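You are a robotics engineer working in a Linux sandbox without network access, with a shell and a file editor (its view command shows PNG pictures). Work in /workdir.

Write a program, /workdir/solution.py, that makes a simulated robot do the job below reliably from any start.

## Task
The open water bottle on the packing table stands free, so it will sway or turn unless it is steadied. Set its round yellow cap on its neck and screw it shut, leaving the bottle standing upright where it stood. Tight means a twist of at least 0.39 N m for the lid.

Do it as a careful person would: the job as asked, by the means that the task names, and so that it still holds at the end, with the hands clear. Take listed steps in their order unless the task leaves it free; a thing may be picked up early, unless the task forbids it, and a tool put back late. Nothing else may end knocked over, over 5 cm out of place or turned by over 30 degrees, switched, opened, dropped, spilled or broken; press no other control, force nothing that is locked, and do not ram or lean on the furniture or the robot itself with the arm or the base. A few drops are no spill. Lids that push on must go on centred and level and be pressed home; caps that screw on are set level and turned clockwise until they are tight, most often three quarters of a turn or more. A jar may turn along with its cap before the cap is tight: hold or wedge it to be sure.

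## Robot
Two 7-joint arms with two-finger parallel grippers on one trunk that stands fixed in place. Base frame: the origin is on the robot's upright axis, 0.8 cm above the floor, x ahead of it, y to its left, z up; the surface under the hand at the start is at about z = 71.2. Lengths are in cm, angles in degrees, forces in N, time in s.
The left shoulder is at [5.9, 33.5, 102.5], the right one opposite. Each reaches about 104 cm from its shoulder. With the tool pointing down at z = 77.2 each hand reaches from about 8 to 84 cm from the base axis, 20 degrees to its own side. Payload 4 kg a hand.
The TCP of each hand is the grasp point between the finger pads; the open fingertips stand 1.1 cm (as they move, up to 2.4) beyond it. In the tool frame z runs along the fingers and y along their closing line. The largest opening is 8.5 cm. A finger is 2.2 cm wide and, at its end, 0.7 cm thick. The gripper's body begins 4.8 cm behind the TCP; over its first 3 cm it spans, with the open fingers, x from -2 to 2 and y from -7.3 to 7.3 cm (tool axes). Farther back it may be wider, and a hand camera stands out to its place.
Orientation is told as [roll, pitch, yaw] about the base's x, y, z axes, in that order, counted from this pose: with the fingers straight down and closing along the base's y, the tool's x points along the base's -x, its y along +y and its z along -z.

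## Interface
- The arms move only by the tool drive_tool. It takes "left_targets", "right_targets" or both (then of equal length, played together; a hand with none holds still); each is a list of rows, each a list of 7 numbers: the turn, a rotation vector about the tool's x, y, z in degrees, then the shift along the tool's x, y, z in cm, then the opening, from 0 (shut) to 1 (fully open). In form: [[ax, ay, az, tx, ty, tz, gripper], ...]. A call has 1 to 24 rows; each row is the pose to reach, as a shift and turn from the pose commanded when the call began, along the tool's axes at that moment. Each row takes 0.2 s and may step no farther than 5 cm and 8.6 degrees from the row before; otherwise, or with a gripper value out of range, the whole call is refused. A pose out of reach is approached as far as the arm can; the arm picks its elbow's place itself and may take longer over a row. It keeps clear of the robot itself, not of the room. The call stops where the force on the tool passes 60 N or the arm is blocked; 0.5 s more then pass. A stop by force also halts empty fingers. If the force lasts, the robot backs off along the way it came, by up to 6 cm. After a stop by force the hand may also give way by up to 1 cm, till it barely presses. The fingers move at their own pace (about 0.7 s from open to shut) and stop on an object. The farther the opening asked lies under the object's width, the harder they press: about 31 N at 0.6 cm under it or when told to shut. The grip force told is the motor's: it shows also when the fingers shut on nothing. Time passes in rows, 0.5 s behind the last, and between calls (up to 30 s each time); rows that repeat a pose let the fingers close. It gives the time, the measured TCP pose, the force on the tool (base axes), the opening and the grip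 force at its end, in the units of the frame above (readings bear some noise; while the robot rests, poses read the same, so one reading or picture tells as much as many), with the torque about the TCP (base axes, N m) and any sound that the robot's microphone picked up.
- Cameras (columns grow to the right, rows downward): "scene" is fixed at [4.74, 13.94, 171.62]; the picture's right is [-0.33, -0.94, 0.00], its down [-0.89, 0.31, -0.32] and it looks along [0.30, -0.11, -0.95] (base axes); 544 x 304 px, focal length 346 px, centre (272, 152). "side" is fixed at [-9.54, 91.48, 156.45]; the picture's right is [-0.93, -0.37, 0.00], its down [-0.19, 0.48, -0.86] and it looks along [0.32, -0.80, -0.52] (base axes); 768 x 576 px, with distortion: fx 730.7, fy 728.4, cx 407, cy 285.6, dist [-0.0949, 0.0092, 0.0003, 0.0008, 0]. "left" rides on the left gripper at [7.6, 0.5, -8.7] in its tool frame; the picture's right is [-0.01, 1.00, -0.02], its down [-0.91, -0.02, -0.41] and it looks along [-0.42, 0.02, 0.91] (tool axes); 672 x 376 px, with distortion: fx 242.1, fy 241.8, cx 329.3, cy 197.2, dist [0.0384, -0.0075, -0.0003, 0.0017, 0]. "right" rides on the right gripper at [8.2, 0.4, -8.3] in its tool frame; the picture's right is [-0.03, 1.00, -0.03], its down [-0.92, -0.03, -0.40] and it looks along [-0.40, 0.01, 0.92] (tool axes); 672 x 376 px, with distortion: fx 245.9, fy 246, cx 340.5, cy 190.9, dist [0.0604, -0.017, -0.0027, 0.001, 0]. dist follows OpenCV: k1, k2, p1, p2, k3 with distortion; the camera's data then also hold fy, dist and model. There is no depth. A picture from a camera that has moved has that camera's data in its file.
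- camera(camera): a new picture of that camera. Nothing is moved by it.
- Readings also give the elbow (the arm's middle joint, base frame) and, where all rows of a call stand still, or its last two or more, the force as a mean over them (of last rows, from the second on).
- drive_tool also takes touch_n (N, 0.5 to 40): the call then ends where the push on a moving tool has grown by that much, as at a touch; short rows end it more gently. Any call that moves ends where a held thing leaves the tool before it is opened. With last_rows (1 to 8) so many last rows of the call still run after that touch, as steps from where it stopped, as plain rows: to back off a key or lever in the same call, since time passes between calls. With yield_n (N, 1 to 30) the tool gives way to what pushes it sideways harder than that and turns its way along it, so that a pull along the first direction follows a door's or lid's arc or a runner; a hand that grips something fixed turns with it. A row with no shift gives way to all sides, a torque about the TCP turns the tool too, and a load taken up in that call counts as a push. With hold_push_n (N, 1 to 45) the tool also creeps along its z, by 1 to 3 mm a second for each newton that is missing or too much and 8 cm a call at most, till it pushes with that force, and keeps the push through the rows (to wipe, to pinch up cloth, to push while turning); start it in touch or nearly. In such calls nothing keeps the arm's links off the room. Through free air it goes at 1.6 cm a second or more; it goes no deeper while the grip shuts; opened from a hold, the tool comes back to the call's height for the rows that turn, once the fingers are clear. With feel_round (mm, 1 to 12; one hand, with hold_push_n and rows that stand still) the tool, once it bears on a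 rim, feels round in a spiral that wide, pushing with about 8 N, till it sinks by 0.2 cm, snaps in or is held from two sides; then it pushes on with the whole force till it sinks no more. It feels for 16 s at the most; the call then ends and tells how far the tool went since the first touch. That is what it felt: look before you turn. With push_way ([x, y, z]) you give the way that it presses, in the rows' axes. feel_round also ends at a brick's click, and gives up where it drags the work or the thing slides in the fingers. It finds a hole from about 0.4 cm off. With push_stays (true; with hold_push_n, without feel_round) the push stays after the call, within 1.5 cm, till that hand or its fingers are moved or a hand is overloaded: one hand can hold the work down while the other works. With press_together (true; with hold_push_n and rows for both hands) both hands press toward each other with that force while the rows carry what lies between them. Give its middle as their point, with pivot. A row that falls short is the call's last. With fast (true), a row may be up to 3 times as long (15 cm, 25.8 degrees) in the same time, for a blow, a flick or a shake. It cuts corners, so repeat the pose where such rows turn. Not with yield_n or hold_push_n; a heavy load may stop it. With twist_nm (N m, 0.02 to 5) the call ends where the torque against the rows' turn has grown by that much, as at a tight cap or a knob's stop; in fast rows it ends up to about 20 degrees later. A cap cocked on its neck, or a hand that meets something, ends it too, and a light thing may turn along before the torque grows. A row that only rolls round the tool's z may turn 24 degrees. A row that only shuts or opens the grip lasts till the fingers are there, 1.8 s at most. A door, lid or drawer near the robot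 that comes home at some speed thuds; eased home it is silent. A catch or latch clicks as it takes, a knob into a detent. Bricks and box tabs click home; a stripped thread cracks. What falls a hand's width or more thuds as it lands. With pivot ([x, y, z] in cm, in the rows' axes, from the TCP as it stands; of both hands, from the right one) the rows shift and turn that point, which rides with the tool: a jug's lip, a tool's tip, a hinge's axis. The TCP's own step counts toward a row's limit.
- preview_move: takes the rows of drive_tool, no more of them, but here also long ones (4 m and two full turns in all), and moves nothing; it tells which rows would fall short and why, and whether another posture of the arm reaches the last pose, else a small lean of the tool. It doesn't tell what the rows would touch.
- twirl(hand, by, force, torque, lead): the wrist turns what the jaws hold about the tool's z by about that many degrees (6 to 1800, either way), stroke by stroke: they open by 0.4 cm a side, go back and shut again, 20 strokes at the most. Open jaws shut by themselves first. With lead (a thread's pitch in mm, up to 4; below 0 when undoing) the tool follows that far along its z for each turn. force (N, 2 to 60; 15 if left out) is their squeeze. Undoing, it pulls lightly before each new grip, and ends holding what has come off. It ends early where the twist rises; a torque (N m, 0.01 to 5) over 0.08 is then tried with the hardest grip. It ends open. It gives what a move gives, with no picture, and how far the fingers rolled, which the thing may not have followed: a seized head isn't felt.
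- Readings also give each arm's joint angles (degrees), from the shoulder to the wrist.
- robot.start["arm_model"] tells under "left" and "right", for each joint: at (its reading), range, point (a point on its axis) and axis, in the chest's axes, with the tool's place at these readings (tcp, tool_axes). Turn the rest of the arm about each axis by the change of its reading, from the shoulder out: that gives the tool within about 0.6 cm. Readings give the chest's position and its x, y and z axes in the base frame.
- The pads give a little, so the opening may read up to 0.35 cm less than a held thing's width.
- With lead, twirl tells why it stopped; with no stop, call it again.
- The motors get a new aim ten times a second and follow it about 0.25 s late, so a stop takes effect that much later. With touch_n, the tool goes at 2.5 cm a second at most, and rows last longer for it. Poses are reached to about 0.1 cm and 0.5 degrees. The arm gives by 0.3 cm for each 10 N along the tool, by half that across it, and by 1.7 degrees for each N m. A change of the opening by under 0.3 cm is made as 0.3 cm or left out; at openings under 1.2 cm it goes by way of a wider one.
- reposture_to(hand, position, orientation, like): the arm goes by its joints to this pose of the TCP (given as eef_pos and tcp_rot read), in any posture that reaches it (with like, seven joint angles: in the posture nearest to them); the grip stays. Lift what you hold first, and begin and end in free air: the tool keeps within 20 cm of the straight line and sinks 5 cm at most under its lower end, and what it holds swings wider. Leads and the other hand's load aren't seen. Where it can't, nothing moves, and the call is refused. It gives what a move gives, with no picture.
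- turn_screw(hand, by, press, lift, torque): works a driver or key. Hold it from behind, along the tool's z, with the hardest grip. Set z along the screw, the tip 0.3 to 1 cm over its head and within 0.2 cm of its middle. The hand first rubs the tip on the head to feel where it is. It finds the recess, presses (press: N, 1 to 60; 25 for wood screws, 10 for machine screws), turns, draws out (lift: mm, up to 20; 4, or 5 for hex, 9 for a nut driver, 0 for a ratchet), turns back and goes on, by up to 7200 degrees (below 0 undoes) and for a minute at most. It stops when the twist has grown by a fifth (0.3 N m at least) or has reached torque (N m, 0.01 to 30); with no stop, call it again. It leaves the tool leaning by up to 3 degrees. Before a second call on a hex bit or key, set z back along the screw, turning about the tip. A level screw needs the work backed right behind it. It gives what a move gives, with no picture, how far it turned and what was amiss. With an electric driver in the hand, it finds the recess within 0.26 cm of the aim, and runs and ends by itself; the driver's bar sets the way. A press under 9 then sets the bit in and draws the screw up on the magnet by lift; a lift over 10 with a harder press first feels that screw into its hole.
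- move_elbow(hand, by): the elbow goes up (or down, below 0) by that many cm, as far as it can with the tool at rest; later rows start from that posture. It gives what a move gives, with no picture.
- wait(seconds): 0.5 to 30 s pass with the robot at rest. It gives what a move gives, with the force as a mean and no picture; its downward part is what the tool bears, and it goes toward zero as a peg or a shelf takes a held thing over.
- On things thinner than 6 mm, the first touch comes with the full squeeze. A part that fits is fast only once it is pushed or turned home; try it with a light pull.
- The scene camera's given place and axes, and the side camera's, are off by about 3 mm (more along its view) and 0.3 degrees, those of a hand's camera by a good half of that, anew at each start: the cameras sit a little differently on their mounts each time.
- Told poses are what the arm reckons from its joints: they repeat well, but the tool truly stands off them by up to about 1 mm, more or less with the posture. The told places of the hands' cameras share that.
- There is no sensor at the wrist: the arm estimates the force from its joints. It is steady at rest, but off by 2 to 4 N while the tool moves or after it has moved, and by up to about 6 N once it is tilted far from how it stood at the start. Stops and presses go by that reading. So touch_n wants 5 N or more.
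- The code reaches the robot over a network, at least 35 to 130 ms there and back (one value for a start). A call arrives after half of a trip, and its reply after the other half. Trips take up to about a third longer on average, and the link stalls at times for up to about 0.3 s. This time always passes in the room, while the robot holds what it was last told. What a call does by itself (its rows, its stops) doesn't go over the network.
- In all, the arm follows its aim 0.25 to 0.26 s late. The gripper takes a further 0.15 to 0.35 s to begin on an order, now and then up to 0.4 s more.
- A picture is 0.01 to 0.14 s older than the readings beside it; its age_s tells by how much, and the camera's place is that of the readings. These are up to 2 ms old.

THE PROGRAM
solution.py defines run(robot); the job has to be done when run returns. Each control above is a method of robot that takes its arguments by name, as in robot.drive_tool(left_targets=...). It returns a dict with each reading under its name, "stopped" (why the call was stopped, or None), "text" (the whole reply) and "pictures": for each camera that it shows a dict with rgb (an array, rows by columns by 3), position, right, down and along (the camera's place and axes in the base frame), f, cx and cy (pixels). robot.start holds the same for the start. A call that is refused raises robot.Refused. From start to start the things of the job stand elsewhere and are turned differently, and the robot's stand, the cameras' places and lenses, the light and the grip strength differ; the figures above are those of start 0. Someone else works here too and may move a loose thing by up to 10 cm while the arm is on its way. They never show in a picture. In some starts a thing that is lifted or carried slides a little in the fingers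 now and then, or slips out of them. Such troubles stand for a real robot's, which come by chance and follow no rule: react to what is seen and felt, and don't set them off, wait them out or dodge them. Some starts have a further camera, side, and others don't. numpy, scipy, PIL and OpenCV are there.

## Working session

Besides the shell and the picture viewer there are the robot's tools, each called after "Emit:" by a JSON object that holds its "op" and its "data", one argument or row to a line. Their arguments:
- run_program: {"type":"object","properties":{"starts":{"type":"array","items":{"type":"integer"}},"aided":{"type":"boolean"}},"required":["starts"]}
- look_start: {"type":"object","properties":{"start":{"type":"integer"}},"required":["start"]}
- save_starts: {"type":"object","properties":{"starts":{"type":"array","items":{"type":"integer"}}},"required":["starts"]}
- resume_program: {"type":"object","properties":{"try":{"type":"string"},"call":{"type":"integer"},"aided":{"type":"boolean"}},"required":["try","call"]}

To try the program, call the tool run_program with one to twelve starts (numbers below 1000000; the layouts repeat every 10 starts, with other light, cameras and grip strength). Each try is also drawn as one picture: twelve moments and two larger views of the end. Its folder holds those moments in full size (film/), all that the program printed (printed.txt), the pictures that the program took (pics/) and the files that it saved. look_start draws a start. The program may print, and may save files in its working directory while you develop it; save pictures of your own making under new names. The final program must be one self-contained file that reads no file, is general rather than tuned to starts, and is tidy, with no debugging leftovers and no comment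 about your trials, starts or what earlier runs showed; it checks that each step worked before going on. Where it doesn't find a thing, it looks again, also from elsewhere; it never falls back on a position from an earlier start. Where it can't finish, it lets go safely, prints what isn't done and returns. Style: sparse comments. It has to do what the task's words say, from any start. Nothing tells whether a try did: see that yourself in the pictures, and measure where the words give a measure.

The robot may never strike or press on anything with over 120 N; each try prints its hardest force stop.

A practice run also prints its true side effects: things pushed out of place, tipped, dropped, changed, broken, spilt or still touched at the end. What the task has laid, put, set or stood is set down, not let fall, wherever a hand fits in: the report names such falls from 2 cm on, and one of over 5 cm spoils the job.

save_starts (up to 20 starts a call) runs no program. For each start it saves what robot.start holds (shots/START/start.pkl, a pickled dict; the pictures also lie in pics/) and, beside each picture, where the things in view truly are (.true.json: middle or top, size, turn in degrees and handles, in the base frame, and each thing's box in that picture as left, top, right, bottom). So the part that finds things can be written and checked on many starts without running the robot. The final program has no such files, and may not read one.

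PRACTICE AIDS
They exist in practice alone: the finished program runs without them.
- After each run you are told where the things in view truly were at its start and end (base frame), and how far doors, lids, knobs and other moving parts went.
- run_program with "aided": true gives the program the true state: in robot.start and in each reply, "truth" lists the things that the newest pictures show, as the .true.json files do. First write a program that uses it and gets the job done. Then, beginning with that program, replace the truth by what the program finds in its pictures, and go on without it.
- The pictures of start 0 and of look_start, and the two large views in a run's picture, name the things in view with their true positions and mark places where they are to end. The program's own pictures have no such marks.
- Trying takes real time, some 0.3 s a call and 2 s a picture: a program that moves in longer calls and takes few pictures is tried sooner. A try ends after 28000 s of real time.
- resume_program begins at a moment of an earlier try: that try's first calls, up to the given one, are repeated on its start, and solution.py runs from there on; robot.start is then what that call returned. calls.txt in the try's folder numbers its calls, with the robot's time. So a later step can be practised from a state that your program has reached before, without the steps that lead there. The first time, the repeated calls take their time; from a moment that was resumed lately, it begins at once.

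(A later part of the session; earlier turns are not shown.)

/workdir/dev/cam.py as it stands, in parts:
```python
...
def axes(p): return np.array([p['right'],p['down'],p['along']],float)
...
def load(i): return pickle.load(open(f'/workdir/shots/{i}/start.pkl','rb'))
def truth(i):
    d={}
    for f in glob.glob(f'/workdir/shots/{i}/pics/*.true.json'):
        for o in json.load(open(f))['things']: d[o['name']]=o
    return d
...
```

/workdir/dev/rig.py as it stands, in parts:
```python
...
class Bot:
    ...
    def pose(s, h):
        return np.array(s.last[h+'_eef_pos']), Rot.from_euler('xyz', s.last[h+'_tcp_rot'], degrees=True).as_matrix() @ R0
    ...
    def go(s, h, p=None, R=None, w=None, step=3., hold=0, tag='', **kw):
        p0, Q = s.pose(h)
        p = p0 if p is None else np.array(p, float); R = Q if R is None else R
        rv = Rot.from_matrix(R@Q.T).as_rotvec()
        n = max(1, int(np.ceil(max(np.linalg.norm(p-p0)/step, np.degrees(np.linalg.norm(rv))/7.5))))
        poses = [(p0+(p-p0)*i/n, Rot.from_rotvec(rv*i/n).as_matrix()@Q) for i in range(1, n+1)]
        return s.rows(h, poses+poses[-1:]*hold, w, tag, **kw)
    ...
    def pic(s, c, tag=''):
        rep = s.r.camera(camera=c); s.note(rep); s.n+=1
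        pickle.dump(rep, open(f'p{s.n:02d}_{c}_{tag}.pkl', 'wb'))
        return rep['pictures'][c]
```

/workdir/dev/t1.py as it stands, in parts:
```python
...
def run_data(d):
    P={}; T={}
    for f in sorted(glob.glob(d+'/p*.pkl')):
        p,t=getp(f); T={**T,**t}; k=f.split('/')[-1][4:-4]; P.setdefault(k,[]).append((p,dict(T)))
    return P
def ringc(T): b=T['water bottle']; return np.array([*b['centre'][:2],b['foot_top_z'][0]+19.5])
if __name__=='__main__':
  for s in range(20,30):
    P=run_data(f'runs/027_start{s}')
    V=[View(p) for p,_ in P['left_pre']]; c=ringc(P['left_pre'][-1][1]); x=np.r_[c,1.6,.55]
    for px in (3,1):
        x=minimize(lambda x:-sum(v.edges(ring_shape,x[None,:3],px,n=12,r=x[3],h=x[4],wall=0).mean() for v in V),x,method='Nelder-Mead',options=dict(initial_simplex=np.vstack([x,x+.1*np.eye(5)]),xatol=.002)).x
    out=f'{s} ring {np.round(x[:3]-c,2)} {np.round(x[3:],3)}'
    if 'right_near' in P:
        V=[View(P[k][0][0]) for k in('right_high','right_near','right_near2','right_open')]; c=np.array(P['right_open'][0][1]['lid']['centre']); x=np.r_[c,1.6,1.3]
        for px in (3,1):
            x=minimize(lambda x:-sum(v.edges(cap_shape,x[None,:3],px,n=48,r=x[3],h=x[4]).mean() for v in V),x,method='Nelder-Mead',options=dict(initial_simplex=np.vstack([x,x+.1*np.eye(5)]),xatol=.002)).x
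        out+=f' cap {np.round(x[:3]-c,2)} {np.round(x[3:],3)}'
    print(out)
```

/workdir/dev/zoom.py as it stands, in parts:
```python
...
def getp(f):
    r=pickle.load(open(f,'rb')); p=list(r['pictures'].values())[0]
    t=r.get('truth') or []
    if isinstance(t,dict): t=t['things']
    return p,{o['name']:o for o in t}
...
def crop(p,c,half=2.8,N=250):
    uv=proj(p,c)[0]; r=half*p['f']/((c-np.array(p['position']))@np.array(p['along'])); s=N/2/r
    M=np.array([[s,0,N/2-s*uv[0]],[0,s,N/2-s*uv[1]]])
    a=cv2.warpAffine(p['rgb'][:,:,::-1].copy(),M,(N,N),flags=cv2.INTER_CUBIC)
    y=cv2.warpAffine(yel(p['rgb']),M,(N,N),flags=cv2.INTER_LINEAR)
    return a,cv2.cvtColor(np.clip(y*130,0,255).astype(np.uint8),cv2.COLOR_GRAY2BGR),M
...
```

View /workdir/dev/s.png

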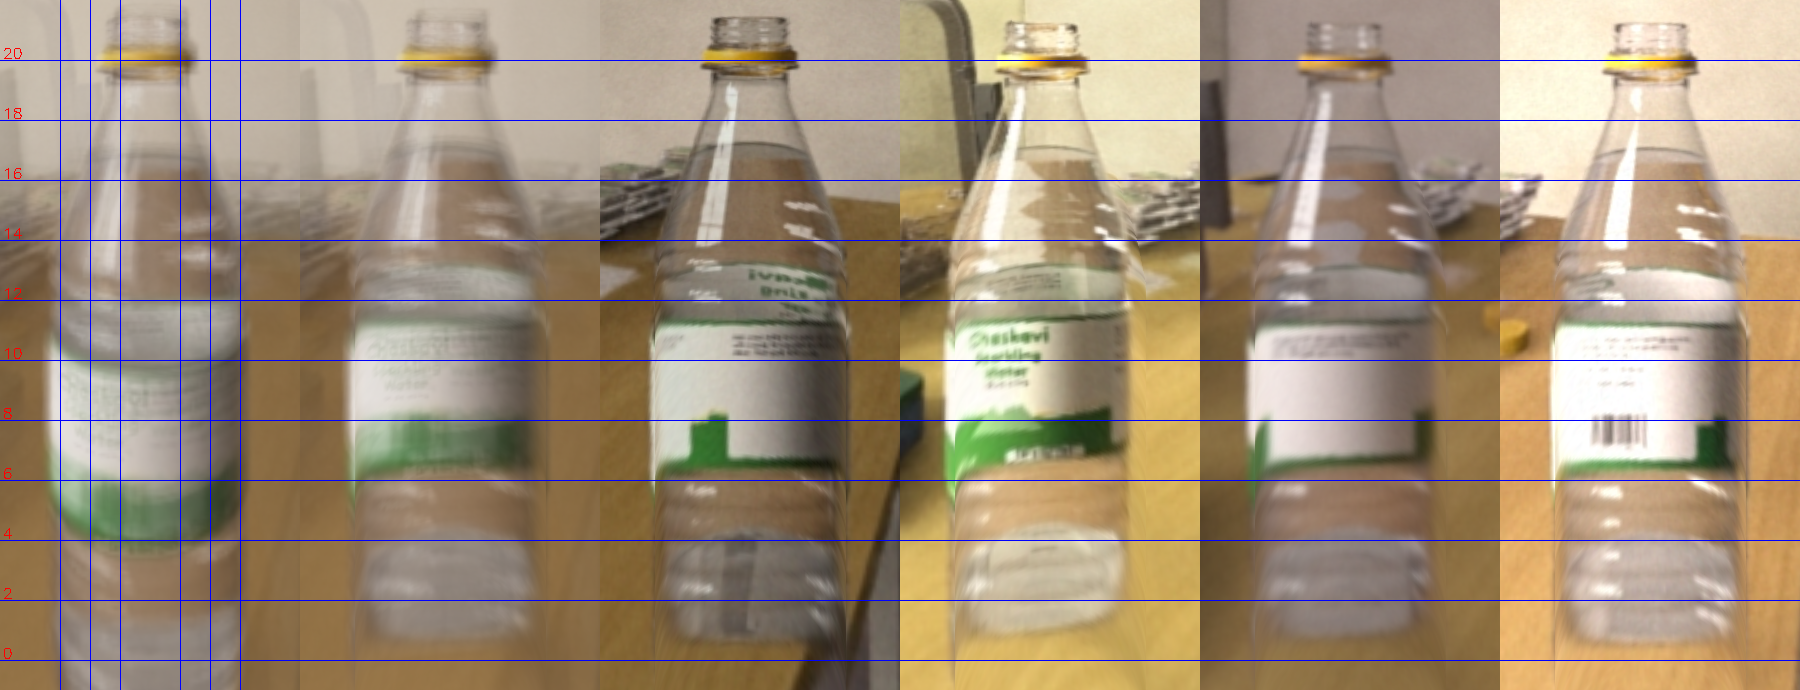

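```bash
cd /workdir && cat > dev/vis.py <<'EOF'
import numpy as np, cv2
from scipy import ndimage
from scipy.optimize import minimize
Z=np.array([0,0,1.])
CAP_R,CAP_H=1.58,1.3
RING_R,RING_H,RING_Z=1.5,.42,20.0
def unit(v): return v/(np.linalg.norm(v,axis=-1,keepdims=True)+1e-9)
class View:
    def __init__(self, pic):
        self.pic=pic
        rgb=cv2.GaussianBlur(pic['rgb'].astype(np.float32),(0,0),.7)
        self.warm=rgb[...,:2].mean(2); self.blue=rgb[...,2]
        self.yellow=np.log((self.warm+12)/(self.blue+12))
        self.eye=np.array(pic['position'],float)
        self.axes=np.array([pic['right'],pic['down'],pic['along']],float)
    def project(self,P):
        c=(P-self.eye)@self.axes.T; z=np.where(c[...,2]>1,c[...,2],np.nan)
        x,y=c[...,0]/z,c[...,1]/z; q=np.minimum(x*x+y*y,2.5)
        k1,k2,p1,p2,k3=self.pic.get('dist',[0]*5); s=1+q*(k1+q*(k2+q*k3)); f=self.pic['f']
        return (self.pic['cx']+f*(x*s+2*p1*x*y+p2*(q+2*x*x)), self.pic['cy']+self.pic.get('fy',f)*(y*s+2*p2*x*y+p1*(q+2*y*y)))
    def at(self,P,im=None):
        x,y=self.project(P)
        return ndimage.map_coordinates(self.yellow if im is None else im,np.nan_to_num([y,x],nan=-9),order=1,cval=np.nan)
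def rim_normal(m,v,a=Z): return unit(m*(v@a)[...,None]-a*(m*v).sum(-1,keepdims=True))
def facing(view,c):
    v=view.eye-c[:,None]; e1=unit(v*[1,1,0]); return v,e1,np.cross(Z,e1)
PROFILE=[(1.5,3.2),(3.5,3.2),(6,3.2),(7.5,3.2),(9,3.2),(10.5,3.2),(12.5,3.2),(15,2.8),(17,2.),(18.3,1.5)]
def bottle_score(view,c,d=.7):
    v,e1,e2=facing(view,c)
    pairs=[[(0,s*(r+d),z),(0,s*(r-d),z)] for z,r in PROFILE for s in(-1,1)]
    pairs+=[[(x+d,y,-d),(x,y,1.5)] for x,y in((3.2,0),(2.6,1.8),(2.6,-1.8))]
    pairs+=[[(x,y,20),(x,y*.7,18.6)] for x,y in((1.5,0),(1.2,.9),(1.2,-.9))]*2
    p=np.array(pairs).reshape(-1,3)
    y=view.at(c[:,None]+p[:,:1]*e1+p[:,1:2]*e2+(p[:,2:]-RING_Z)*Z)
    e=np.nan_to_num(np.clip((y[:,::2]-y[:,1::2])/.15,-1,1))
    l,r,foot,ring=e[:,0:20:2].mean(1),e[:,1:20:2].mean(1),e[:,20:23].mean(1),e[:,23:].mean(1)
    return .15*(l+r)+.3*np.minimum(l,r)+.1*foot+.3*ring
def cap_score(view,c,d=.6):
    v=view.eye-c[:,None]; t=np.arange(12)*np.pi/6; m=np.c_[np.cos(t),np.sin(t),0*t]
    P=c[:,None]+m*CAP_R+Z*np.where((m*v).sum(-1,keepdims=True)>CAP_R,-CAP_H/2,CAP_H/2-.1); n=rim_normal(m,v)
    i=np.sort(np.nan_to_num(view.at(P-n*d)),1); o=np.sort(np.nan_to_num(view.at(P+n*d*1.3),nan=9),1)
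    return np.clip(i[:,:8].mean(1)-o[:,-3:].mean(1),0,.5)
def grid(c,rx,ry,step,dz=(0,)):
    return c+np.stack(np.meshgrid(np.arange(-rx,rx+.01,step),np.arange(-ry,ry+.01,step),dz),-1).reshape(-1,3)
def search(score,views,c,rx,ry,step,dz=(0,),keep=6):
    f=lambda P:sum(score(v,P) for v in views)
    P=grid(c,rx,ry,step,dz); s=f(P); out=[]
    for _ in range(keep):
        k=P[s.argmax()]; s[np.linalg.norm(P-k,axis=1)<4]=-9
        Q=grid(k,step*1.5,step*1.5,step/3,np.linspace(-1,1,7) if len(dz)>1 else (0,)); q=f(Q); out.append((q.max(),Q[q.argmax()]))
    return sorted(out,key=lambda o:-o[0])
EOF
sed -i 's/+19.5\])/+20.0])/' dev/t1.py
cat > dev/t2.py <<'EOF'
from t1 import *
from cam import load
def rep(o,c,V,score):
    good=[x for x in o if np.linalg.norm(x[1]-c)<5]; bad=[x for x in o if np.linalg.norm(x[1]-c)>=5]
    return (f"{good[0][0]:.2f} {np.round(good[0][1]-c,1)} {[round(float(score(v,good[0][1][None])[0]),2) for v in V] if len(V)>1 else ''}" if good else 'MISS')+f" vs {bad[0][0] if bad else 0:.2f}"
if __name__=='__main__':
 for s in range(20,30):
    P=run_data(f'/workdir/runs/027_start{s}'); c=ringc(P['left_high'][0][1]); t0=time.time()
    V=[View(P[k][0][0]) for k in('left_s1','left_s2','right_s','scene_s')]
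    st=load(s)['pictures']
    if 'side' in st: V.append(View(st['side']))
    print(s,'bottle',rep(search(bottle_score,V,np.array([58,5,91.7]),42,45,1.,(-.7,.7)),c,V,bottle_score),end=' | ')
    for p,_ in P['left_high']+P['left_pre'][:1]:
        W=[View(p)]; print(rep(search(bottle_score,W,c+[.3,.3,0],11,11,.7),c,W,bottle_score),end=' | ')
    print(round(time.time()-t0,1))
    T=P['left_grip'][0][1]; cc=np.array(T['lid']['centre'] if 'lid' in T else (88,-13,71.7))
    print('   cap',rep(search(cap_score,V,np.array([58,-5,72.4]),42,45,.7,(-.7,.7)),cc,V,cap_score),end=' | ')
    for k in('right_high','right_near','right_near2'):
        if k in P: W=[View(P[k][0][0])]; print(rep(search(cap_score,W,cc+[.3,.3,0],12,12,.5),cc,W,cap_score),end=' | ')
    print(round(time.time()-t0,1))
EOF
cd dev && python t2.py
```

```text
20 bottle 1.43 [ 0.3 -0.4  0.1] [0.51, 0.29, 0.15, 0.47] vs 1.17 | 0.88 [0.6 0.4 0. ]  vs 0.40 | 0.55 [ 0.4 -2.   0. ]  vs 0.55 | 0.5
   cap 1.88 [ 0.2 -0.3 -0.1] [0.38, 0.5, 0.5, 0.5] vs 0.17 | 0.50 [-0.1 -0.3  0. ]  vs 0.01 | 0.50 [-0.3 -0.4  0. ]  vs 0.03 | 0.50 [-0.5 -0.6  0. ]  vs 0.01 | 0.9
21 bottle MISS vs 2.20 | 0.97 [0.4 0.1 0. ]  vs 0.44 | 0.80 [ 0.1 -1.5  0. ]  vs 0.56 | 0.4
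   cap 1.76 [0.4 0.2 0.5] [0.35, 0.42, 0.5, 0.5] vs 0.14 | 0.50 [-0.1 -0.4  0. ]  vs 0.01 | 0.50 [-0.1 -0.4  0. ]  vs 0.01 | 0.50 [-0.1 -0.4  0. ]  vs 0.02 | 0.8
22 bottle 2.35 [ 0.3  0.2 -0.4] [1.0, 0.19, 0.42, 0.74] vs 1.67 | 1.00 [ 0.1 -0.3  0. ]  vs 0.68 | 0.83 [ 0.1 -0.3  0. ]  vs 0.51 | 0.4
   cap 1.41 [ 0.2 -0.3 -0.3] [0.32, 0.32, 0.47, 0.3] vs 0.30 | 0.50 [ 0.2 -0.1  0. ]  vs 0.01 | 0.50 [-0.3 -0.3  0. ]  vs 0.01 | 0.50 [-0.3 -0.4  0. ]  vs 0.01 | 0.8
23 bottle 3.50 [ 0.   0.4 -0.3] [1.0, 1.0, 0.98, 0.52] vs 1.53 | 1.00 [-0.1  0.1  0. ]  vs 0.80 | 0.83 [-0.6  1.1  0. ]  vs 0.55 | 0.4
   cap 1.21 [0.1 0.2 0. ] [0.24, 0.33, 0.31, 0.33] vs 0.12 | 0.48 [0.  0.1 0. ]  vs 0.02 | 0.50 [-0.3  0.1  0. ]  vs 0.02 | 0.50 [0.  0.2 0. ]  vs 0.03 | 0.8
24 bottle 2.55 [ 0.1 -0.5  0.3] [0.84, 0.75, 0.57, 0.39] vs 1.70 | 0.88 [ 0.4 -0.1  0. ]  vs 0.40 | 0.69 [-0.1  0.8  0. ]  vs 0.55 | 0.4
   cap 1.74 [ 0.1 -0.4 -0.1] [0.39, 0.5, 0.42, 0.42] vs 0.14 | 0.50 [-0.1 -0.3  0. ]  vs 0.01 | 0.50 [-0.3 -0.4  0. ]  vs 0.01 | 0.50 [-0.3 -0.4  0. ]  vs 0.01 | 0.8
25 bottle 3.13 [ 0.3  0.3 -0.1] [0.82, 0.78, 0.28, 0.8, 0.45] vs 1.75 | 1.00 [-0.1  0.1  0. ]  vs 0.85 | 0.84 [ 0.8 -1.5  0. ]  vs 0.60 | 0.5
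   cap 0.94 [-0.  -0.   0.7] [0.14, 0.19, 0.2, 0.07, 0.34] vs 0.10 | 1.0
26 bottle 4.18 [-0.   0.2  0.1] [0.92, 0.97, 0.62, 0.78, 0.89] vs 1.59 | 1.00 [-0.1  0.4  0. ]  vs 0.40 | 0.82 [-0.3  1.3  0. ]  vs 0.51 | 0.5
   cap 2.47 [ 0.1  0.4 -0.1] [0.47, 0.5, 0.5, 0.5, 0.5] vs 0.24 | 0.50 [-0.3 -0.4  0. ]  vs 0.02 | 0.50 [-0.5 -0.4  0. ]  vs 0.01 | 0.50 [-0.3 -0.4  0. ]  vs 0.16 | 1.0
27 bottle 3.67 [0.1 0.2 0.1] [0.86, 0.96, 0.51, 0.77, 0.57] vs 1.62 | 1.00 [-0.1  0.1  0. ]  vs 0.61 | 0.76 [ 0.8 -0.8  0. ]  vs 0.48 | 0.5
   cap 1.04 [-0.1 -0.  -0.2] [0.0, 0.03, 0.34, 0.17, 0.5] vs 0.11 | 0.50 [-0.1 -0.3  0. ]  vs 0.03 | 0.50 [-0.3 -0.3  0. ]  vs 0.04 | 0.50 [-0.3 -0.3  0. ]  vs 0.02 | 1.0
28 bottle 3.57 [-0.2  0.3 -0.5] [0.92, 1.0, 0.69, 0.56, 0.41] vs 1.53 | 1.00 [-0.1  0.1  0. ]  vs 0.68 | 0.75 [-0.1  0.4  0. ]  vs 0.48 | 0.5
   cap 1.84 [-0.3  0.2  0.2] [0.0, 0.5, 0.5, 0.34, 0.5] vs 0.14 | 0.50 [-0.5 -0.5  0. ]  vs 0.01 | 0.50 [-0.3 -0.6  0. ]  vs 0.01 | 0.50 [-0.5 -0.5  0. ]  vs 0.14 | 1.0
29 bottle 3.24 [-0.  -0.4  0. ] [0.88, 0.92, 0.89, 0.56] vs 1.14 | 1.00 [-0.1  0.1  0. ]  vs 0.41 | 0.81 [-0.1 -0.6  0. ]  vs 0.57 | 0.4
   cap 0.96 [-1.  -0.1  1.9] [0.0, 0.0, 0.5, 0.46] vs 0.18 | 0.50 [-0.1 -0.3  0. ]  vs 0.02 | 0.50 [-0.1 -0.4  0. ]  vs 0.03 | 0.50 [-0.3 -0.4  0. ]  vs 0.01 | 0.8
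```

```bash
cd /workdir/dev && cat > t3.py <<'EOF'
from t1 import *
from cam import load
def feats(view,c,d=.7):
    v,e1,e2=facing(view,c)
    if not hasattr(view,'lb'):
        rgb=cv2.GaussianBlur(view.pic['rgb'].astype(np.float32),(0,0),.7)+12
        view.lb=np.log(rgb[...,2]); view.gr=np.log(rgb[...,1]/rgb[...,0])
    def S(im,p):
        p=np.array(p,float); return view.at(c[:,None]+p[:,:1]*e1+p[:,1:2]*e2+(p[:,2:]-RING_Z)*Z,im)
    def D(im,a,b,k): return np.nan_to_num(np.clip((S(im,a)-S(im,b))/k,-1,1)).mean(1)
    def sides(im,prof,k): return [D(im,[(0,s*(r-d),z) for z,r in prof],[(0,s*(r+d),z) for z,r in prof],k) for s in(-1,1)]
    def front(r,z): return [(r*np.cos(t),r*np.sin(t),z) for t in(-.7,0,.7)]
    lab=[(8,3.2),(9.2,3.2),(10.4,3.2)]; low=[(1.5,3.2),(3.5,3.2)]; up=[(13,3.2),(15,2.8),(17,2.),(18.3,1.5)]
    F={}
    for n,pr in(('lab',lab),('low',low),('up',up)):
        F[n+'Y']=np.min(sides(view.yellow,pr,-.15),0); F[n+'B']=np.min(sides(view.lb,pr,.4),0)
    F['labbelowB']=D(view.lb,front(3.2,9.5),front(3.2,5.2),.4)
    F['lababoveB']=D(view.lb,front(3.2,9.5),front(3.1,14),.3)
    F['belowY']=D(view.yellow,front(3.2,5.3),front(3.2,9.5),.2)
    F['green']=np.minimum(D(view.gr,front(3.2,6.7),front(3.2,9.5),.1),D(view.gr,front(3.2,6.7),front(3.2,4.5),.15))
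    F['ringbelow']=D(view.yellow,front(1.5,20),front(1.4,18.6),.2)
    F['ringside']=D(view.yellow,[(1.2,.8,20),(1.2,-.8,20)],[(1,2.7,20),(1,-2.7,20)],.15)
    F['ringabove']=D(view.yellow,front(1.5,20),front(-1.2,22),.15)
    F['foot']=D(view.lb,front(3.2,1.5),front(3.9,-.7),.3)
    return list(F),np.array(list(F.values())).T
data=[]
for s in range(20,30):
    P=run_data(f'/workdir/runs/027_start{s}'); c=ringc(P['left_high'][0][1])
    pics=[(k,P[k][0][0]) for k in('left_s1','left_s2','left_high','left_pre','scene_s')]
    for k,p in pics:
        G=grid(np.array([58,5,c[2]+np.random.uniform(-.3,.3)]),42,45,.7); names,F=feats(View(p),G); d=np.linalg.norm(G-c,axis=1)
        data.append((s,k,F[d<.9],F[d>6]))
w=np.ones(len(names))
for it in range(4):
    pos=np.array([p[(p@w).argmax()] for _,_,p,_ in data]); neg=np.vstack([n[np.argsort(-n@w)[:60]] for *_,n in data]+([neg] if it else []))
    f=lambda x:np.logaddexp(0,-(pos@x[1:]+x[0])).mean()+np.logaddexp(0,neg@x[1:]+x[0]).mean()+.002*x[1:]@x[1:]
    w=minimize(f,np.r_[0,w],method='L-BFGS-B').x[1:]
print({n:(round(a,1),round(b,2)) for n,a,b in zip(names,w.tolist(),pos.mean(0).tolist())}); w/=w.sum()
for i,(s,k,p,n) in enumerate(data): print(k[-4:],f'{(p@w).max():.2f}/{(n@w).max():.2f}',end='\n' if i%5==4 else '  ')
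EOF
python t3.py
```

```text
{'labY': (2.6, 0.83), 'labB': (-1.2, 0.24), 'lowY': (2.8, 0.82), 'lowB': (-1.0, 0.2), 'upY': (-0.3, 0.29), 'upB': (0.5, 0.11), 'labbelowB': (0.5, 0.61), 'lababoveB': (0.6, 0.47), 'belowY': (1.3, 0.69), 'green': (2.5, 0.5), 'ringbelow': (1.4, 0.76), 'ringside': (-0.2, 0.42), 'ringabove': (0.5, 0.54), 'foot': (1.4, 0.77)}
t_s1 0.48/0.35  t_s2 0.53/0.40  high 0.95/0.42  _pre 0.79/0.36  ne_s 0.58/0.43
t_s1 0.63/0.51  t_s2 0.31/0.52  high 0.77/0.48  _pre 0.97/0.35  ne_s 0.08/0.35
t_s1 0.90/0.50  t_s2 0.34/0.41  high 0.90/0.49  _pre 0.87/0.36  ne_s 0.59/0.38
t_s1 1.02/0.44  t_s2 1.07/0.42  high 1.10/0.45  _pre 0.99/0.34  ne_s 0.50/0.61
t_s1 0.93/0.35  t_s2 0.87/0.46  high 0.95/0.40  _pre 0.97/0.39  ne_s 0.38/0.64
t_s1 0.79/0.45  t_s2 0.69/0.43  high 0.86/0.57  _pre 0.83/0.41  ne_s 0.45/0.36
t_s1 0.96/0.42  t_s2 0.93/0.37  high 0.98/0.42  _pre 0.94/0.44  ne_s 0.52/0.62
t_s1 0.97/0.42  t_s2 0.96/0.45  high 1.03/0.53  _pre 0.96/0.34  ne_s 0.57/0.37
t_s1 0.95/0.38  t_s2 0.96/0.38  high 0.99/0.50  _pre 0.96/0.35  ne_s 0.41/0.37
t_s1 0.85/0.53  t_s2 0.93/0.59  high 0.99/0.37  _pre 1.00/0.37  ne_s 0.41/0.45
```

```bash
cd /workdir/dev && cat >> vis.py <<'EOF'
def cap_outline(view,c,n=48,r=CAP_R,h=CAP_H,top=.1):
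    v=view.eye-c[:,None]; t=np.arange(n)*2*np.pi/n; m=np.c_[np.cos(t),np.sin(t),0*t]
    return c[:,None]+m*r+Z*np.where((m*v).sum(-1,keepdims=True)>r,-h/2,h/2-top),rim_normal(m,v)
def ring_outline(view,c,n=16,r=RING_R,h=RING_H,wall=.0):
    v,e1,e2=facing(view,c)
    edge=np.arccos(np.minimum(r/np.linalg.norm(v[...,:2],axis=-1,keepdims=True),.5))
    t=edge*np.r_[np.linspace(-.9,.9,n),-1,1][:,None]; m=np.cos(t)*e1+np.sin(t)*e2
    front,ends=m[:,:n],np.repeat(m[:,n:],n//3,1); down=rim_normal(front,v)
    return c[:,None]+np.concatenate([front*r-Z*h/2,front*(r-wall)+Z*h/2,ends*r],1),np.concatenate([down,-down,ends],1)
def edges(view,P,n,px,im):
    d=n*px*np.linalg.norm(P-view.eye,axis=-1,keepdims=True)/view.pic['f']
    return np.nan_to_num(view.at(P-d,im)-view.at(P+d,im))
def nm(f,x,step=.1):
    return minimize(lambda x:-f(x),x,method='Nelder-Mead',options=dict(initial_simplex=np.vstack([x,x+step*np.eye(len(x))]),xatol=.003,fatol=1)).x
EOF
cat > t4.py <<'EOF'
from t1 import *
def mk(p):
    v=View(p); v.sat=1-np.exp(-v.yellow); return v
if __name__=='__main__':
  for s in range(20,30):
    P=run_data(f'/workdir/runs/027_start{s}')
    V=[mk(p) for p,_ in P['left_pre']]; c=ringc(P['left_pre'][-1][1]); x=np.r_[c,1.5,.42]
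    x[:3]=nm(lambda x:sum(edges(v,*ring_outline(v,x[None]),2,v.sat).mean() for v in V),x[:3])
    x=nm(lambda x:sum(edges(v,*ring_outline(v,x[None,:3],r=x[3],h=x[4]),1,v.sat).mean() for v in V),x,.05)
    out=f'{s} ring {np.round(x[:3]-c,2)} {np.round(x[3:],3)}'
    if 'right_near' in P:
        V=[mk(P[k][0][0]) for k in('right_high','right_near','right_near2','right_open')]; c=np.array(P['right_open'][0][1]['lid']['centre']); x=np.r_[c,1.55]
        for px in (3,1):
            x=nm(lambda x:sum(edges(v,*cap_outline(v,x[None,:3],r=x[3]),px,v.sat).mean() for v in V),x)
        out+=f' cap {np.round(x[:3]-c,2)} {np.round(x[3:],3)} '
        for v in V:
            y=nm(lambda y:edges(v,*cap_outline(v,np.r_[y[:2],c[2]][None],r=y[2]),1,v.sat).mean(),x[[0,1,3]],.05); out+=f' {y[2]:.3f}'
    print(out)
EOF
python t4.py
```

```text
20 ring [ 0.22 -0.56 -0.  ] [1.528 0.401] cap [0.15 0.13 0.31] [1.566]  1.695 1.596 1.604 1.608
21 ring [ 0.14 -0.22  0.11] [1.516 0.405] cap [ 0.03  0.26 -0.23] [1.597]  1.707 1.575 1.554 1.553
22 ring [-0.64  0.39 -0.06] [0.9   0.331] cap [ 0.08  0.01 -0.04] [1.64]  1.724 1.661 1.614 1.546
23 ring [ 0.15  0.2  -0.01] [1.522 0.404] cap [-0.15  0.01 -0.22] [1.589]  1.711 1.572 1.550 1.543
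24 ring [-0.37  0.74  0.36] [1.369 0.337] cap [-0.04  0.11 -0.22] [1.596]  1.705 1.625 1.535 1.530
25 ring [-0.32  0.8  -0.1 ] [1.376 0.342]
26 ring [ 0.04  0.87 -0.04] [1.397 0.355] cap [-0.02  0.16 -1.64] [1.762]  1.726 1.633 1.589 1.519
27 ring [ 0.63 -0.61  0.2 ] [1.474 0.409] cap [-0.12  0.15 -1.44] [1.743]  1.724 1.648 1.444 1.518
28 ring [ 0.12 -0.39  0.25] [1.521 0.398] cap [-0.1   0.1   0.03] [1.522]  1.518 1.551 1.524 1.519
29 ring [ 0.36 -0.6  -0.03] [1.496 0.399] cap [ 0.01  0.23 -0.13] [1.576]  1.512 1.616 1.550 1.545
```

```bash
cd /workdir/dev && cat > t5.py <<'EOF'
from t4 import *
def tile(v,c,out,half=2.6,N=180,im=None):
    a,y,M=crop(v.pic,c,half,N)
    y=cv2.cvtColor(np.clip(cv2.warpAffine(v.sat if im is None else im,M,(N,N))*280,0,255).astype(np.uint8),cv2.COLOR_GRAY2BGR)
    P,_=out; x=np.array(v.project(P[0])).T@M[:,:2].T+M[:,2]
    for q in x:
        cv2.circle(y,tuple(np.round(q).astype(int)),1,(0,0,255),-1)
    return np.hstack([a,y])
if __name__=='__main__':
  rows=[]
  for s in (20,22,24,26,27):
    P=run_data(f'/workdir/runs/027_start{s}'); c=ringc(P['left_pre'][-1][1]); ims=[]
    for p,_ in P['left_pre'][::2]: v=mk(p); ims.append(tile(v,c,ring_outline(v,c[None])))
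    c=np.array(P['right_open'][0][1]['lid']['centre'])
    for k in('right_high','right_near2'): v=mk(P[k][0][0]); ims.append(tile(v,c,cap_outline(v,c[None])))
    rows.append(np.hstack(ims))
  cv2.imwrite('s.png',np.vstack(rows))
EOF
python t5.py
```

```text
(no output)
```

View /workdir/dev/s.png

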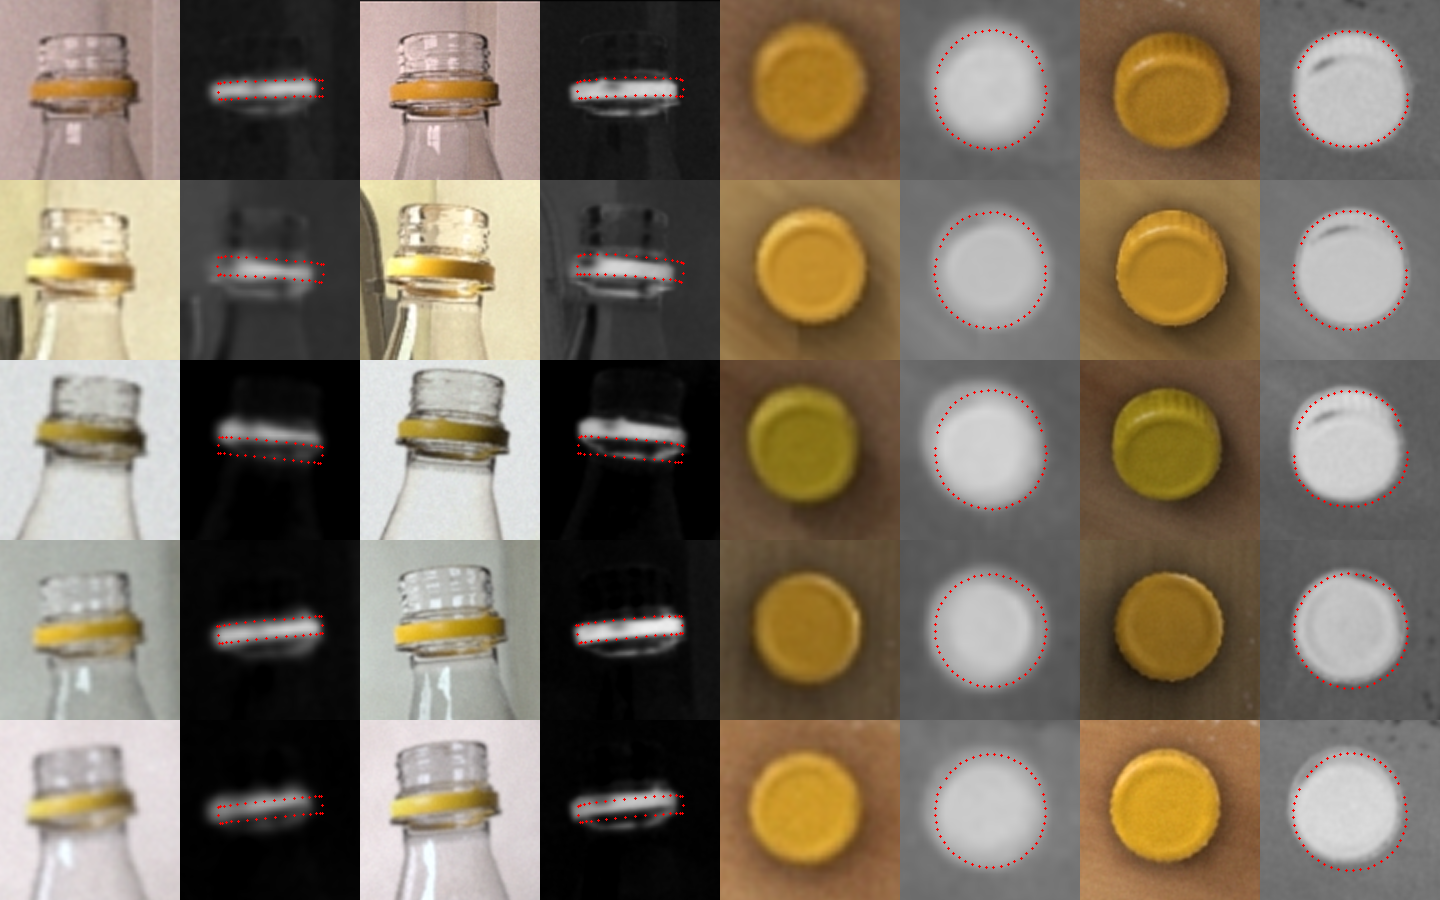

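```bash
cd /workdir/dev && cat > t6.py <<'EOF'
from t5 import *
def meet(eyes,pts):
    A=np.zeros((3,3)); b=np.zeros(3)
    for e,p in zip(eyes,pts):
        d=unit(p-e); M=np.eye(3)-np.outer(d,d); A+=M; b+=M@e
    x=np.linalg.solve(A,b); return x,max(np.linalg.norm(np.cross(unit(p-e),x-e)) for e,p in zip(eyes,pts))
def ring_top(view,c,n=24,r=RING_R,h=RING_H,wall=.12):
    v,e1,e2=facing(view,c)
    edge=np.arccos(np.minimum(r/np.linalg.norm(v[...,:2],axis=-1,keepdims=True),.5))
    t=np.radians(np.linspace(-115,115,n))[:,None]+0*edge; m=np.cos(t)*e1+np.sin(t)*e2; nn=rim_normal(m,v)
    outer=m*r+Z*np.where(abs(t)<edge,-h/2,h/2); k=slice(n//6,n-n//6)
    return c[:,None]+np.concatenate([outer,m[:,k]*(r-wall)+Z*h/2],1),np.concatenate([nn,-nn[:,k]],1)
def fit2(v,outline,c,im,rad=.5):
    f=lambda C,px:edges(v,*outline(v,C),px,im).mean(1)
    G=grid(c,rad,rad,.06); c=G[f(G,1.5).argmax()]
    x=nm(lambda x:f(np.r_[x,c[2]][None],1)[0],c[:2],.04); return np.r_[x,c[2]]
def fitcap(v,c):
    x=np.r_[c[:2],1.56]
    for px in(3,1.2): x=nm(lambda y:edges(v,*cap_outline(v,np.r_[y[:2],c[2]][None],r=y[2]),px,v.sat).mean(),x,.06)
    return np.r_[x[:2],c[2]],x[2]
if __name__=='__main__':
  rows=[]; E={}
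  for s in (20,21,22,23,24,26,27,28,29):
    P=run_data(f'/workdir/runs/027_start{s}'); c=ringc(P['right_aside'][-1][1]); ims=[]; out=str(s)
    V=[mk(p) for p,_ in P['right_aside']]; vo=mk(P['right_open1'][0][0]); lid=np.array(P['right_open1'][0][1]['lid']['centre'])
    lat=unit(V[1].eye-V[0].eye); fw=np.cross(lat,Z); Bm=np.array([fw,lat,Z])
    for name,F in(('sat',lambda v:v.sat),('chroma',lambda v:v.warm-v.blue),('mix',lambda v:v.warm-.7*v.blue),('mix2',lambda v:v.warm-.4*v.blue)):
        x=c
        for it in range(2): x,res=meet([v.eye for v in V],[fit2(v,ring_top,x,F(v)) for v in V])
        k,r=fitcap(vo,np.r_[x[:2],x[2]+1.27]); e=Bm@np.r_[(x-k)[:2],(x-c)[2]]
        out+=f' | {np.round(e,2)} {res:.2f}'; E.setdefault(name,[]).append(e)
        if name=='mix': ims=[tile(v,x,ring_top(v,x[None]),im=F(v)/200) for v in V]
    print(out,np.round(lid-c,1),round(r,2)); rows.append(np.hstack(ims))
  for n,e in E.items(): print(n,np.mean(e,0).round(3),np.std(e,0).round(3))
  rows.append(rows[0]*0); cv2.imwrite('s.png',np.vstack([np.hstack(rows[i:i+2]) for i in range(0,10,2)]))
EOF
python t6.py
```

```text
20 | [0.1  0.46 0.37] 0.03 | [0.1  0.45 0.35] 0.03 | [0.11 0.41 0.37] 0.03 | [0.11 0.43 0.39] 0.04 [0.  0.  1.2] 1.65
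21 | [-0.1   0.51  0.25] 0.01 | [-0.1   0.6   0.17] 0.01 | [-0.08  0.44  0.17] 0.01 | [-0.07  0.44  0.17] 0.01 [0.  0.  1.3] 1.6
22 | [-0.05  0.13  0.03] 0.10 | [-0.02  0.07 -0.04] 0.08 | [-0.01  0.06 -0.05] 0.08 | [-0.01  0.06 -0.04] 0.07 [0.  0.  1.2] 1.58
23 | [-0.29  0.11  0.17] 0.05 | [-0.25  0.12  0.16] 0.04 | [-0.23  0.13  0.18] 0.03 | [-0.22  0.14  0.2 ] 0.03 [0.  0.  1.3] 1.62
24 | [-0.19  0.28 -0.07] 0.05 | [-0.15  0.28 -0.06] 0.04 | [-0.14  0.28 -0.06] 0.04 | [-0.13  0.27 -0.07] 0.05 [0.  0.  1.2] 1.59
26 | [-0.16  0.18 -0.13] 0.01 | [-0.12  0.16 -0.16] 0.02 | [-0.11  0.15 -0.15] 0.02 | [-0.09  0.14 -0.15] 0.00 [0.  0.  1.2] 1.53
27 | [-0.11  0.43 -0.24] 0.06 | [-0.11  0.43 -0.23] 0.05 | [-0.11  0.43 -0.22] 0.05 | [-0.11  0.43 -0.21] 0.05 [0.  0.  1.3] 1.56
28 | [-0.14  0.01 -0.04] 0.01 | [-0.09 -0.02 -0.05] 0.01 | [-0.08 -0.02 -0.04] 0.02 | [-0.15 -0.22  0.58] 0.12 [0.  0.  1.3] 1.43
29 | [-0.12  0.26  0.04] 0.09 | [-0.12  0.27  0.06] 0.07 | [-0.11  0.27  0.06] 0.07 | [-0.1   0.27  0.07] 0.07 [0.  0.  1.2] 1.54
sat [-0.119  0.261  0.042] [0.1   0.163 0.18 ]
chroma [-0.095  0.262  0.023] [0.088 0.191 0.172]
mix [-0.083  0.238  0.029] [0.089 0.16  0.174]
mix2 [-0.085  0.219  0.104] [0.088 0.203 0.246]
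```

View /workdir/dev/s.png

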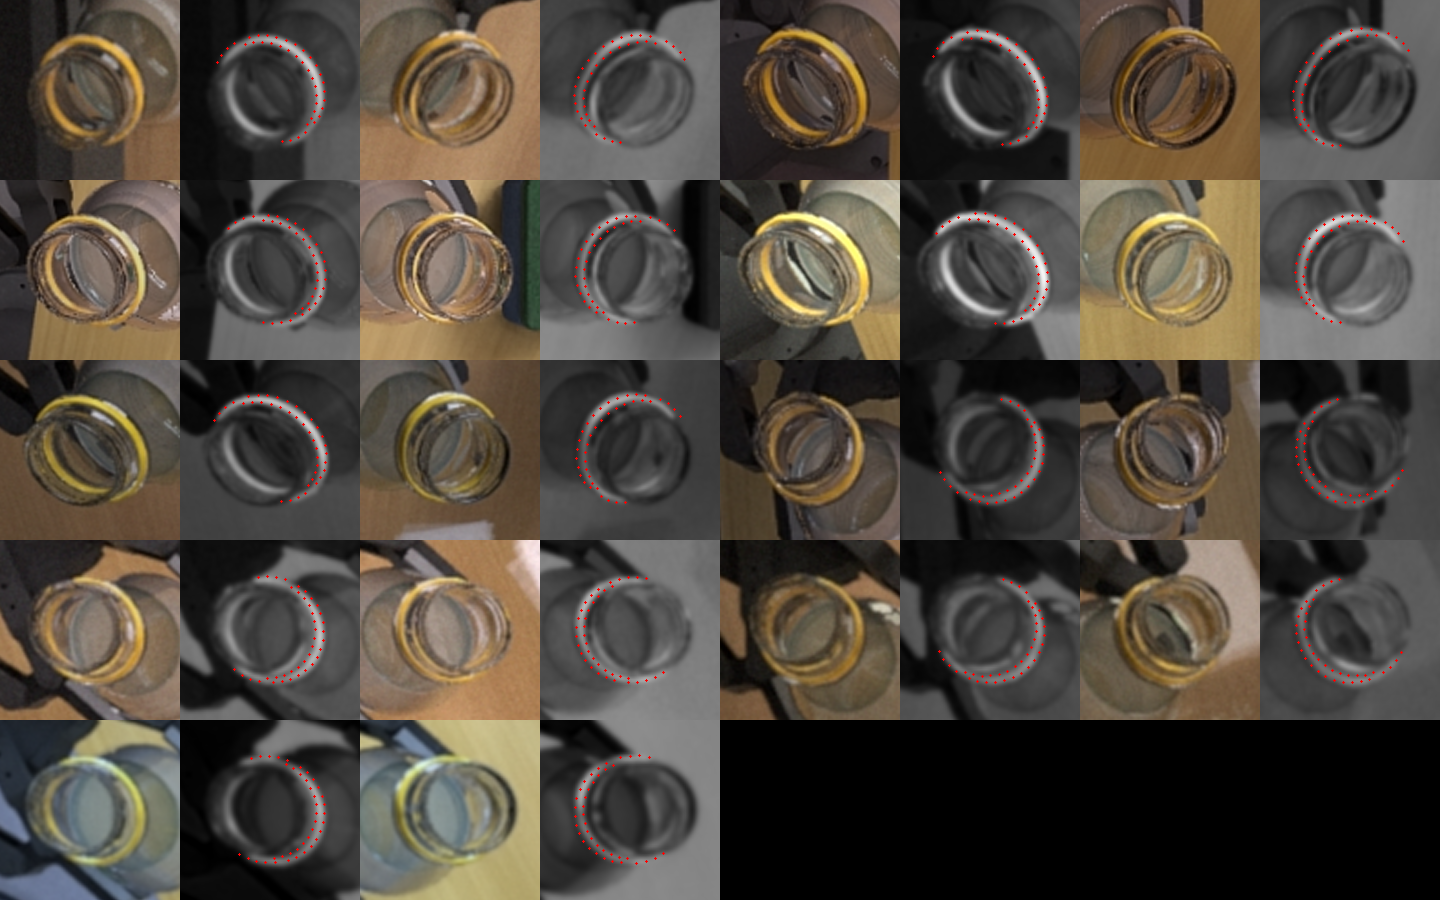

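```bash
cd /workdir/dev && sed -e "s/right_open1/right_on/g" -e "s/x\[2\]+1.27/x[2]+(2.0 if s in(23,27) else 1.32)/" -e "/imwrite/d" t6.py > t6b.py && python t6b.py; cat > t7.py <<'EOF'
from t6 import *
for s in (20,21,22,23,24,26,27,28,29):
    P=run_data(f'/workdir/runs/027_start{s}')
    v=mk(P['right_grip'][0][0]); c=np.array(P['right_grip'][0][1]['lid']['centre']); c,r=fitcap(v,c); cam=v.axes@(c-v.eye); out=f'{s} {r:.2f}'
    for k in('right_lift','right_aside','right_over','right_on'):
        for p,_ in P[k]:
            w=mk(p); g=w.eye+w.axes.T@cam; c2,r2=fitcap(w,g); out+=f' | {np.round((w.axes@(c2-g))[:2],2)} {r2:.2f}'
    print(out,P['right_over'][0][1]['lid']['tilt'],P['right_over'][0][1]['water bottle']['tilt'])
EOF
python t7.py
```

```text
20 | [-0.08  0.    0.37] 0.03 | [-0.06 -0.03  0.35] 0.03 | [-0.07 -0.05  0.37] 0.03 | [-0.07 -0.07  0.39] 0.04 [0.  0.  1.3] 1.46
21 | [-0.2   0.02  0.25] 0.01 | [-0.14  0.01  0.17] 0.01 | [-0.13  0.01  0.17] 0.01 | [-0.13  0.    0.17] 0.01 [0.  0.  1.4] 1.51
22 | [-0.2   0.1   0.03] 0.10 | [-0.15  0.08 -0.04] 0.08 | [-0.14  0.07 -0.05] 0.08 | [-0.13  0.07 -0.04] 0.07 [ 0.  -0.1  1.3] 1.62
23 | [-0.35 -0.08  0.17] 0.05 | [-0.31 -0.07  0.16] 0.04 | [-0.3  -0.07  0.18] 0.03 | [-0.29 -0.06  0.2 ] 0.03 [-0.1  0.1  2. ] 1.52
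24 | [-0.35  0.11 -0.07] 0.05 | [-0.32  0.11 -0.06] 0.04 | [-0.31  0.11 -0.06] 0.04 | [-0.29  0.11 -0.07] 0.05 [0.  0.  1.3] 1.62
26 | [-0.22  0.   -0.13] 0.01 | [-0.18 -0.02 -0.16] 0.02 | [-0.16 -0.03 -0.15] 0.02 | [-0.14 -0.04 -0.15] 0.00 [0.  0.1 1.3] 1.51
27 | [-0.26  0.04 -0.24] 0.06 | [-0.26  0.04 -0.23] 0.05 | [-0.26  0.03 -0.22] 0.05 | [-0.26  0.03 -0.21] 0.05 [0.1 0.1 1.9] 1.54
28 | [-0.13 -0.07 -0.04] 0.01 | [-0.08 -0.1  -0.05] 0.01 | [-0.07 -0.1  -0.04] 0.02 | [-0.12 -0.31  0.58] 0.12 [0.  0.  1.4] 1.44
29 | [-0.08 -0.03  0.04] 0.09 | [-0.08 -0.02  0.06] 0.07 | [-0.07 -0.03  0.06] 0.07 | [-0.06 -0.03  0.07] 0.07 [0.  0.  1.3] 1.54
sat [-0.208  0.01   0.042] [0.095 0.062 0.18 ]
chroma [-0.174 -0.002  0.023] [0.093 0.064 0.172]
mix [-0.166 -0.006  0.029] [0.092 0.063 0.174]
mix2 [-0.166 -0.033  0.104] [0.086 0.113 0.246]
20 1.59 | [0.02 0.  ] 1.59 | [0.05 0.01] 1.58 | [0.04 0.02] 1.57 | [ 0.06 -0.01] 1.59 | [0.03 0.05] 1.55 0 0
21 1.53 | [0.01 0.03] 1.54 | [0.04 0.02] 1.54 | [0.04 0.02] 1.54 | [0.05 0.  ] 1.55 | [0.03 0.04] 1.52 0 0
22 1.52 | [-0.   0.1] 1.55 | [0.12 0.1 ] 1.62 | [0.01 0.12] 1.53 | [0.11 0.09] 1.61 | [0.11 0.04] 1.63 1 0
23 1.53 | [-0.01  0.01] 1.55 | [ 0.06 -0.02] 1.59 | [ 0.04 -0.  ] 1.58 | [ 0.04 -0.  ] 1.57 | [0.02 0.02] 1.55 0 0
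24 1.50 | [-0.03  0.01] 1.53 | [0.02 0.02] 1.48 | [ 0.02 -0.02] 1.49 | [ 0.02 -0.01] 1.49 | [ 0.11 -0.11] 1.61 0 0
26 1.60 | [-0.13 -0.04] 1.48 | [-0.12 -0.05] 1.49 | [-0.12 -0.03] 1.47 | [-0.12 -0.03] 1.48 | [-0.12 -0.04] 1.48 4 0
27 1.51 | [0.02 0.08] 1.47 | [ 0.04 -0.01] 1.53 | [ 0.04 -0.01] 1.54 | [0.02 0.01] 1.52 | [ 0.04 -0.01] 1.53 0 0
28 1.51 | [ 0.01 -0.  ] 1.51 | [ 0. -0.] 1.51 | [ 0.03 -0.02] 1.52 | [ 0.01 -0.  ] 1.51 | [ 0. -0.] 1.51 0 0
29 1.52 | [0.02 0.03] 1.50 | [ 0.09 -0.15] 1.66 | [ 0.01 -0.01] 1.54 | [ 0.   -0.08] 1.58 | [ 0.01 -0.02] 1.54 0 0
```

```bash
cd /workdir && sed -n 36,46p runs/027_start27/calls.txt | cut -c1-100; cat > dev/e5.py <<'EOF'
def run(robot):
    b = Bot(robot); b.w['right']=0
    p,R=b.pose('right'); fw=R[:,0]*[1,1,0]; fw/=np.linalg.norm(fw); lat=np.cross(Z,fw)
    for a,l in ((-.1,0),(-.2,0),(-.3,0),(-.4,0),(-.5,0),(-.2,.1),(-.2,.2),(-.2,.3),(-.2,-.1),(-.2,-.2),(-.2,-.3)):
        q=p+fw*a+lat*l; b.go('right',q,R); b.go('right',q,R)
        b.go('right',q-Z*2.3,R,step=.15,touch_n=6); e=b.pose('right')[0]-p
        print(a,l,np.round([e@fw,e@lat,e[2]],2),(b.last['stopped'] or '')[28:50])
        b.go('right',b.pose('right')[0]-Z*e[2],R,step=.3,touch_n=8)
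        if b.last['stopped']: print('up stop',b.last['stopped'][:90]); break
    for a,l in ((.1,0),(-.2,.35),(-.55,0)):
        q=p+fw*a+lat*l; b.go('right',q,R); b.go('right',q-Z*2.3,R,step=.15,touch_n=6); e=b.pose('right')[0]-p; print('touch',np.round([e@fw,e@lat,e[2]],2)); t=b.last['time']
        b.go('right',hold=1,hold_push_n=8,feel_round=4); e=b.pose('right')[0]-p; print('feel',np.round([e@fw,e@lat,e[2]],2),round(b.last['time']-t,1),b.last['stopped'],b.last['text'][:200].split('time:')[0])
        b.pic('right'); print([(b.truth[n]['centre'],b.truth[n]['tilt']) for n in('lid','water bottle')])
        b.go('right',b.pose('right')[0]-Z*e[2],R,step=.3,touch_n=8)
EOF
cat dev/rig.py dev/e5.py > solution.py
```

```text
36 54.7 s camera
37 56.6 s drive_tool
38 56.7 s camera
39 58.2 s drive_tool
40 58.3 s camera
41 60.2 s drive_tool
42 61.7 s drive_tool
43 61.8 s camera
44 61.9 s camera
45 64.5 s drive_tool
46 64.5 s camera
```

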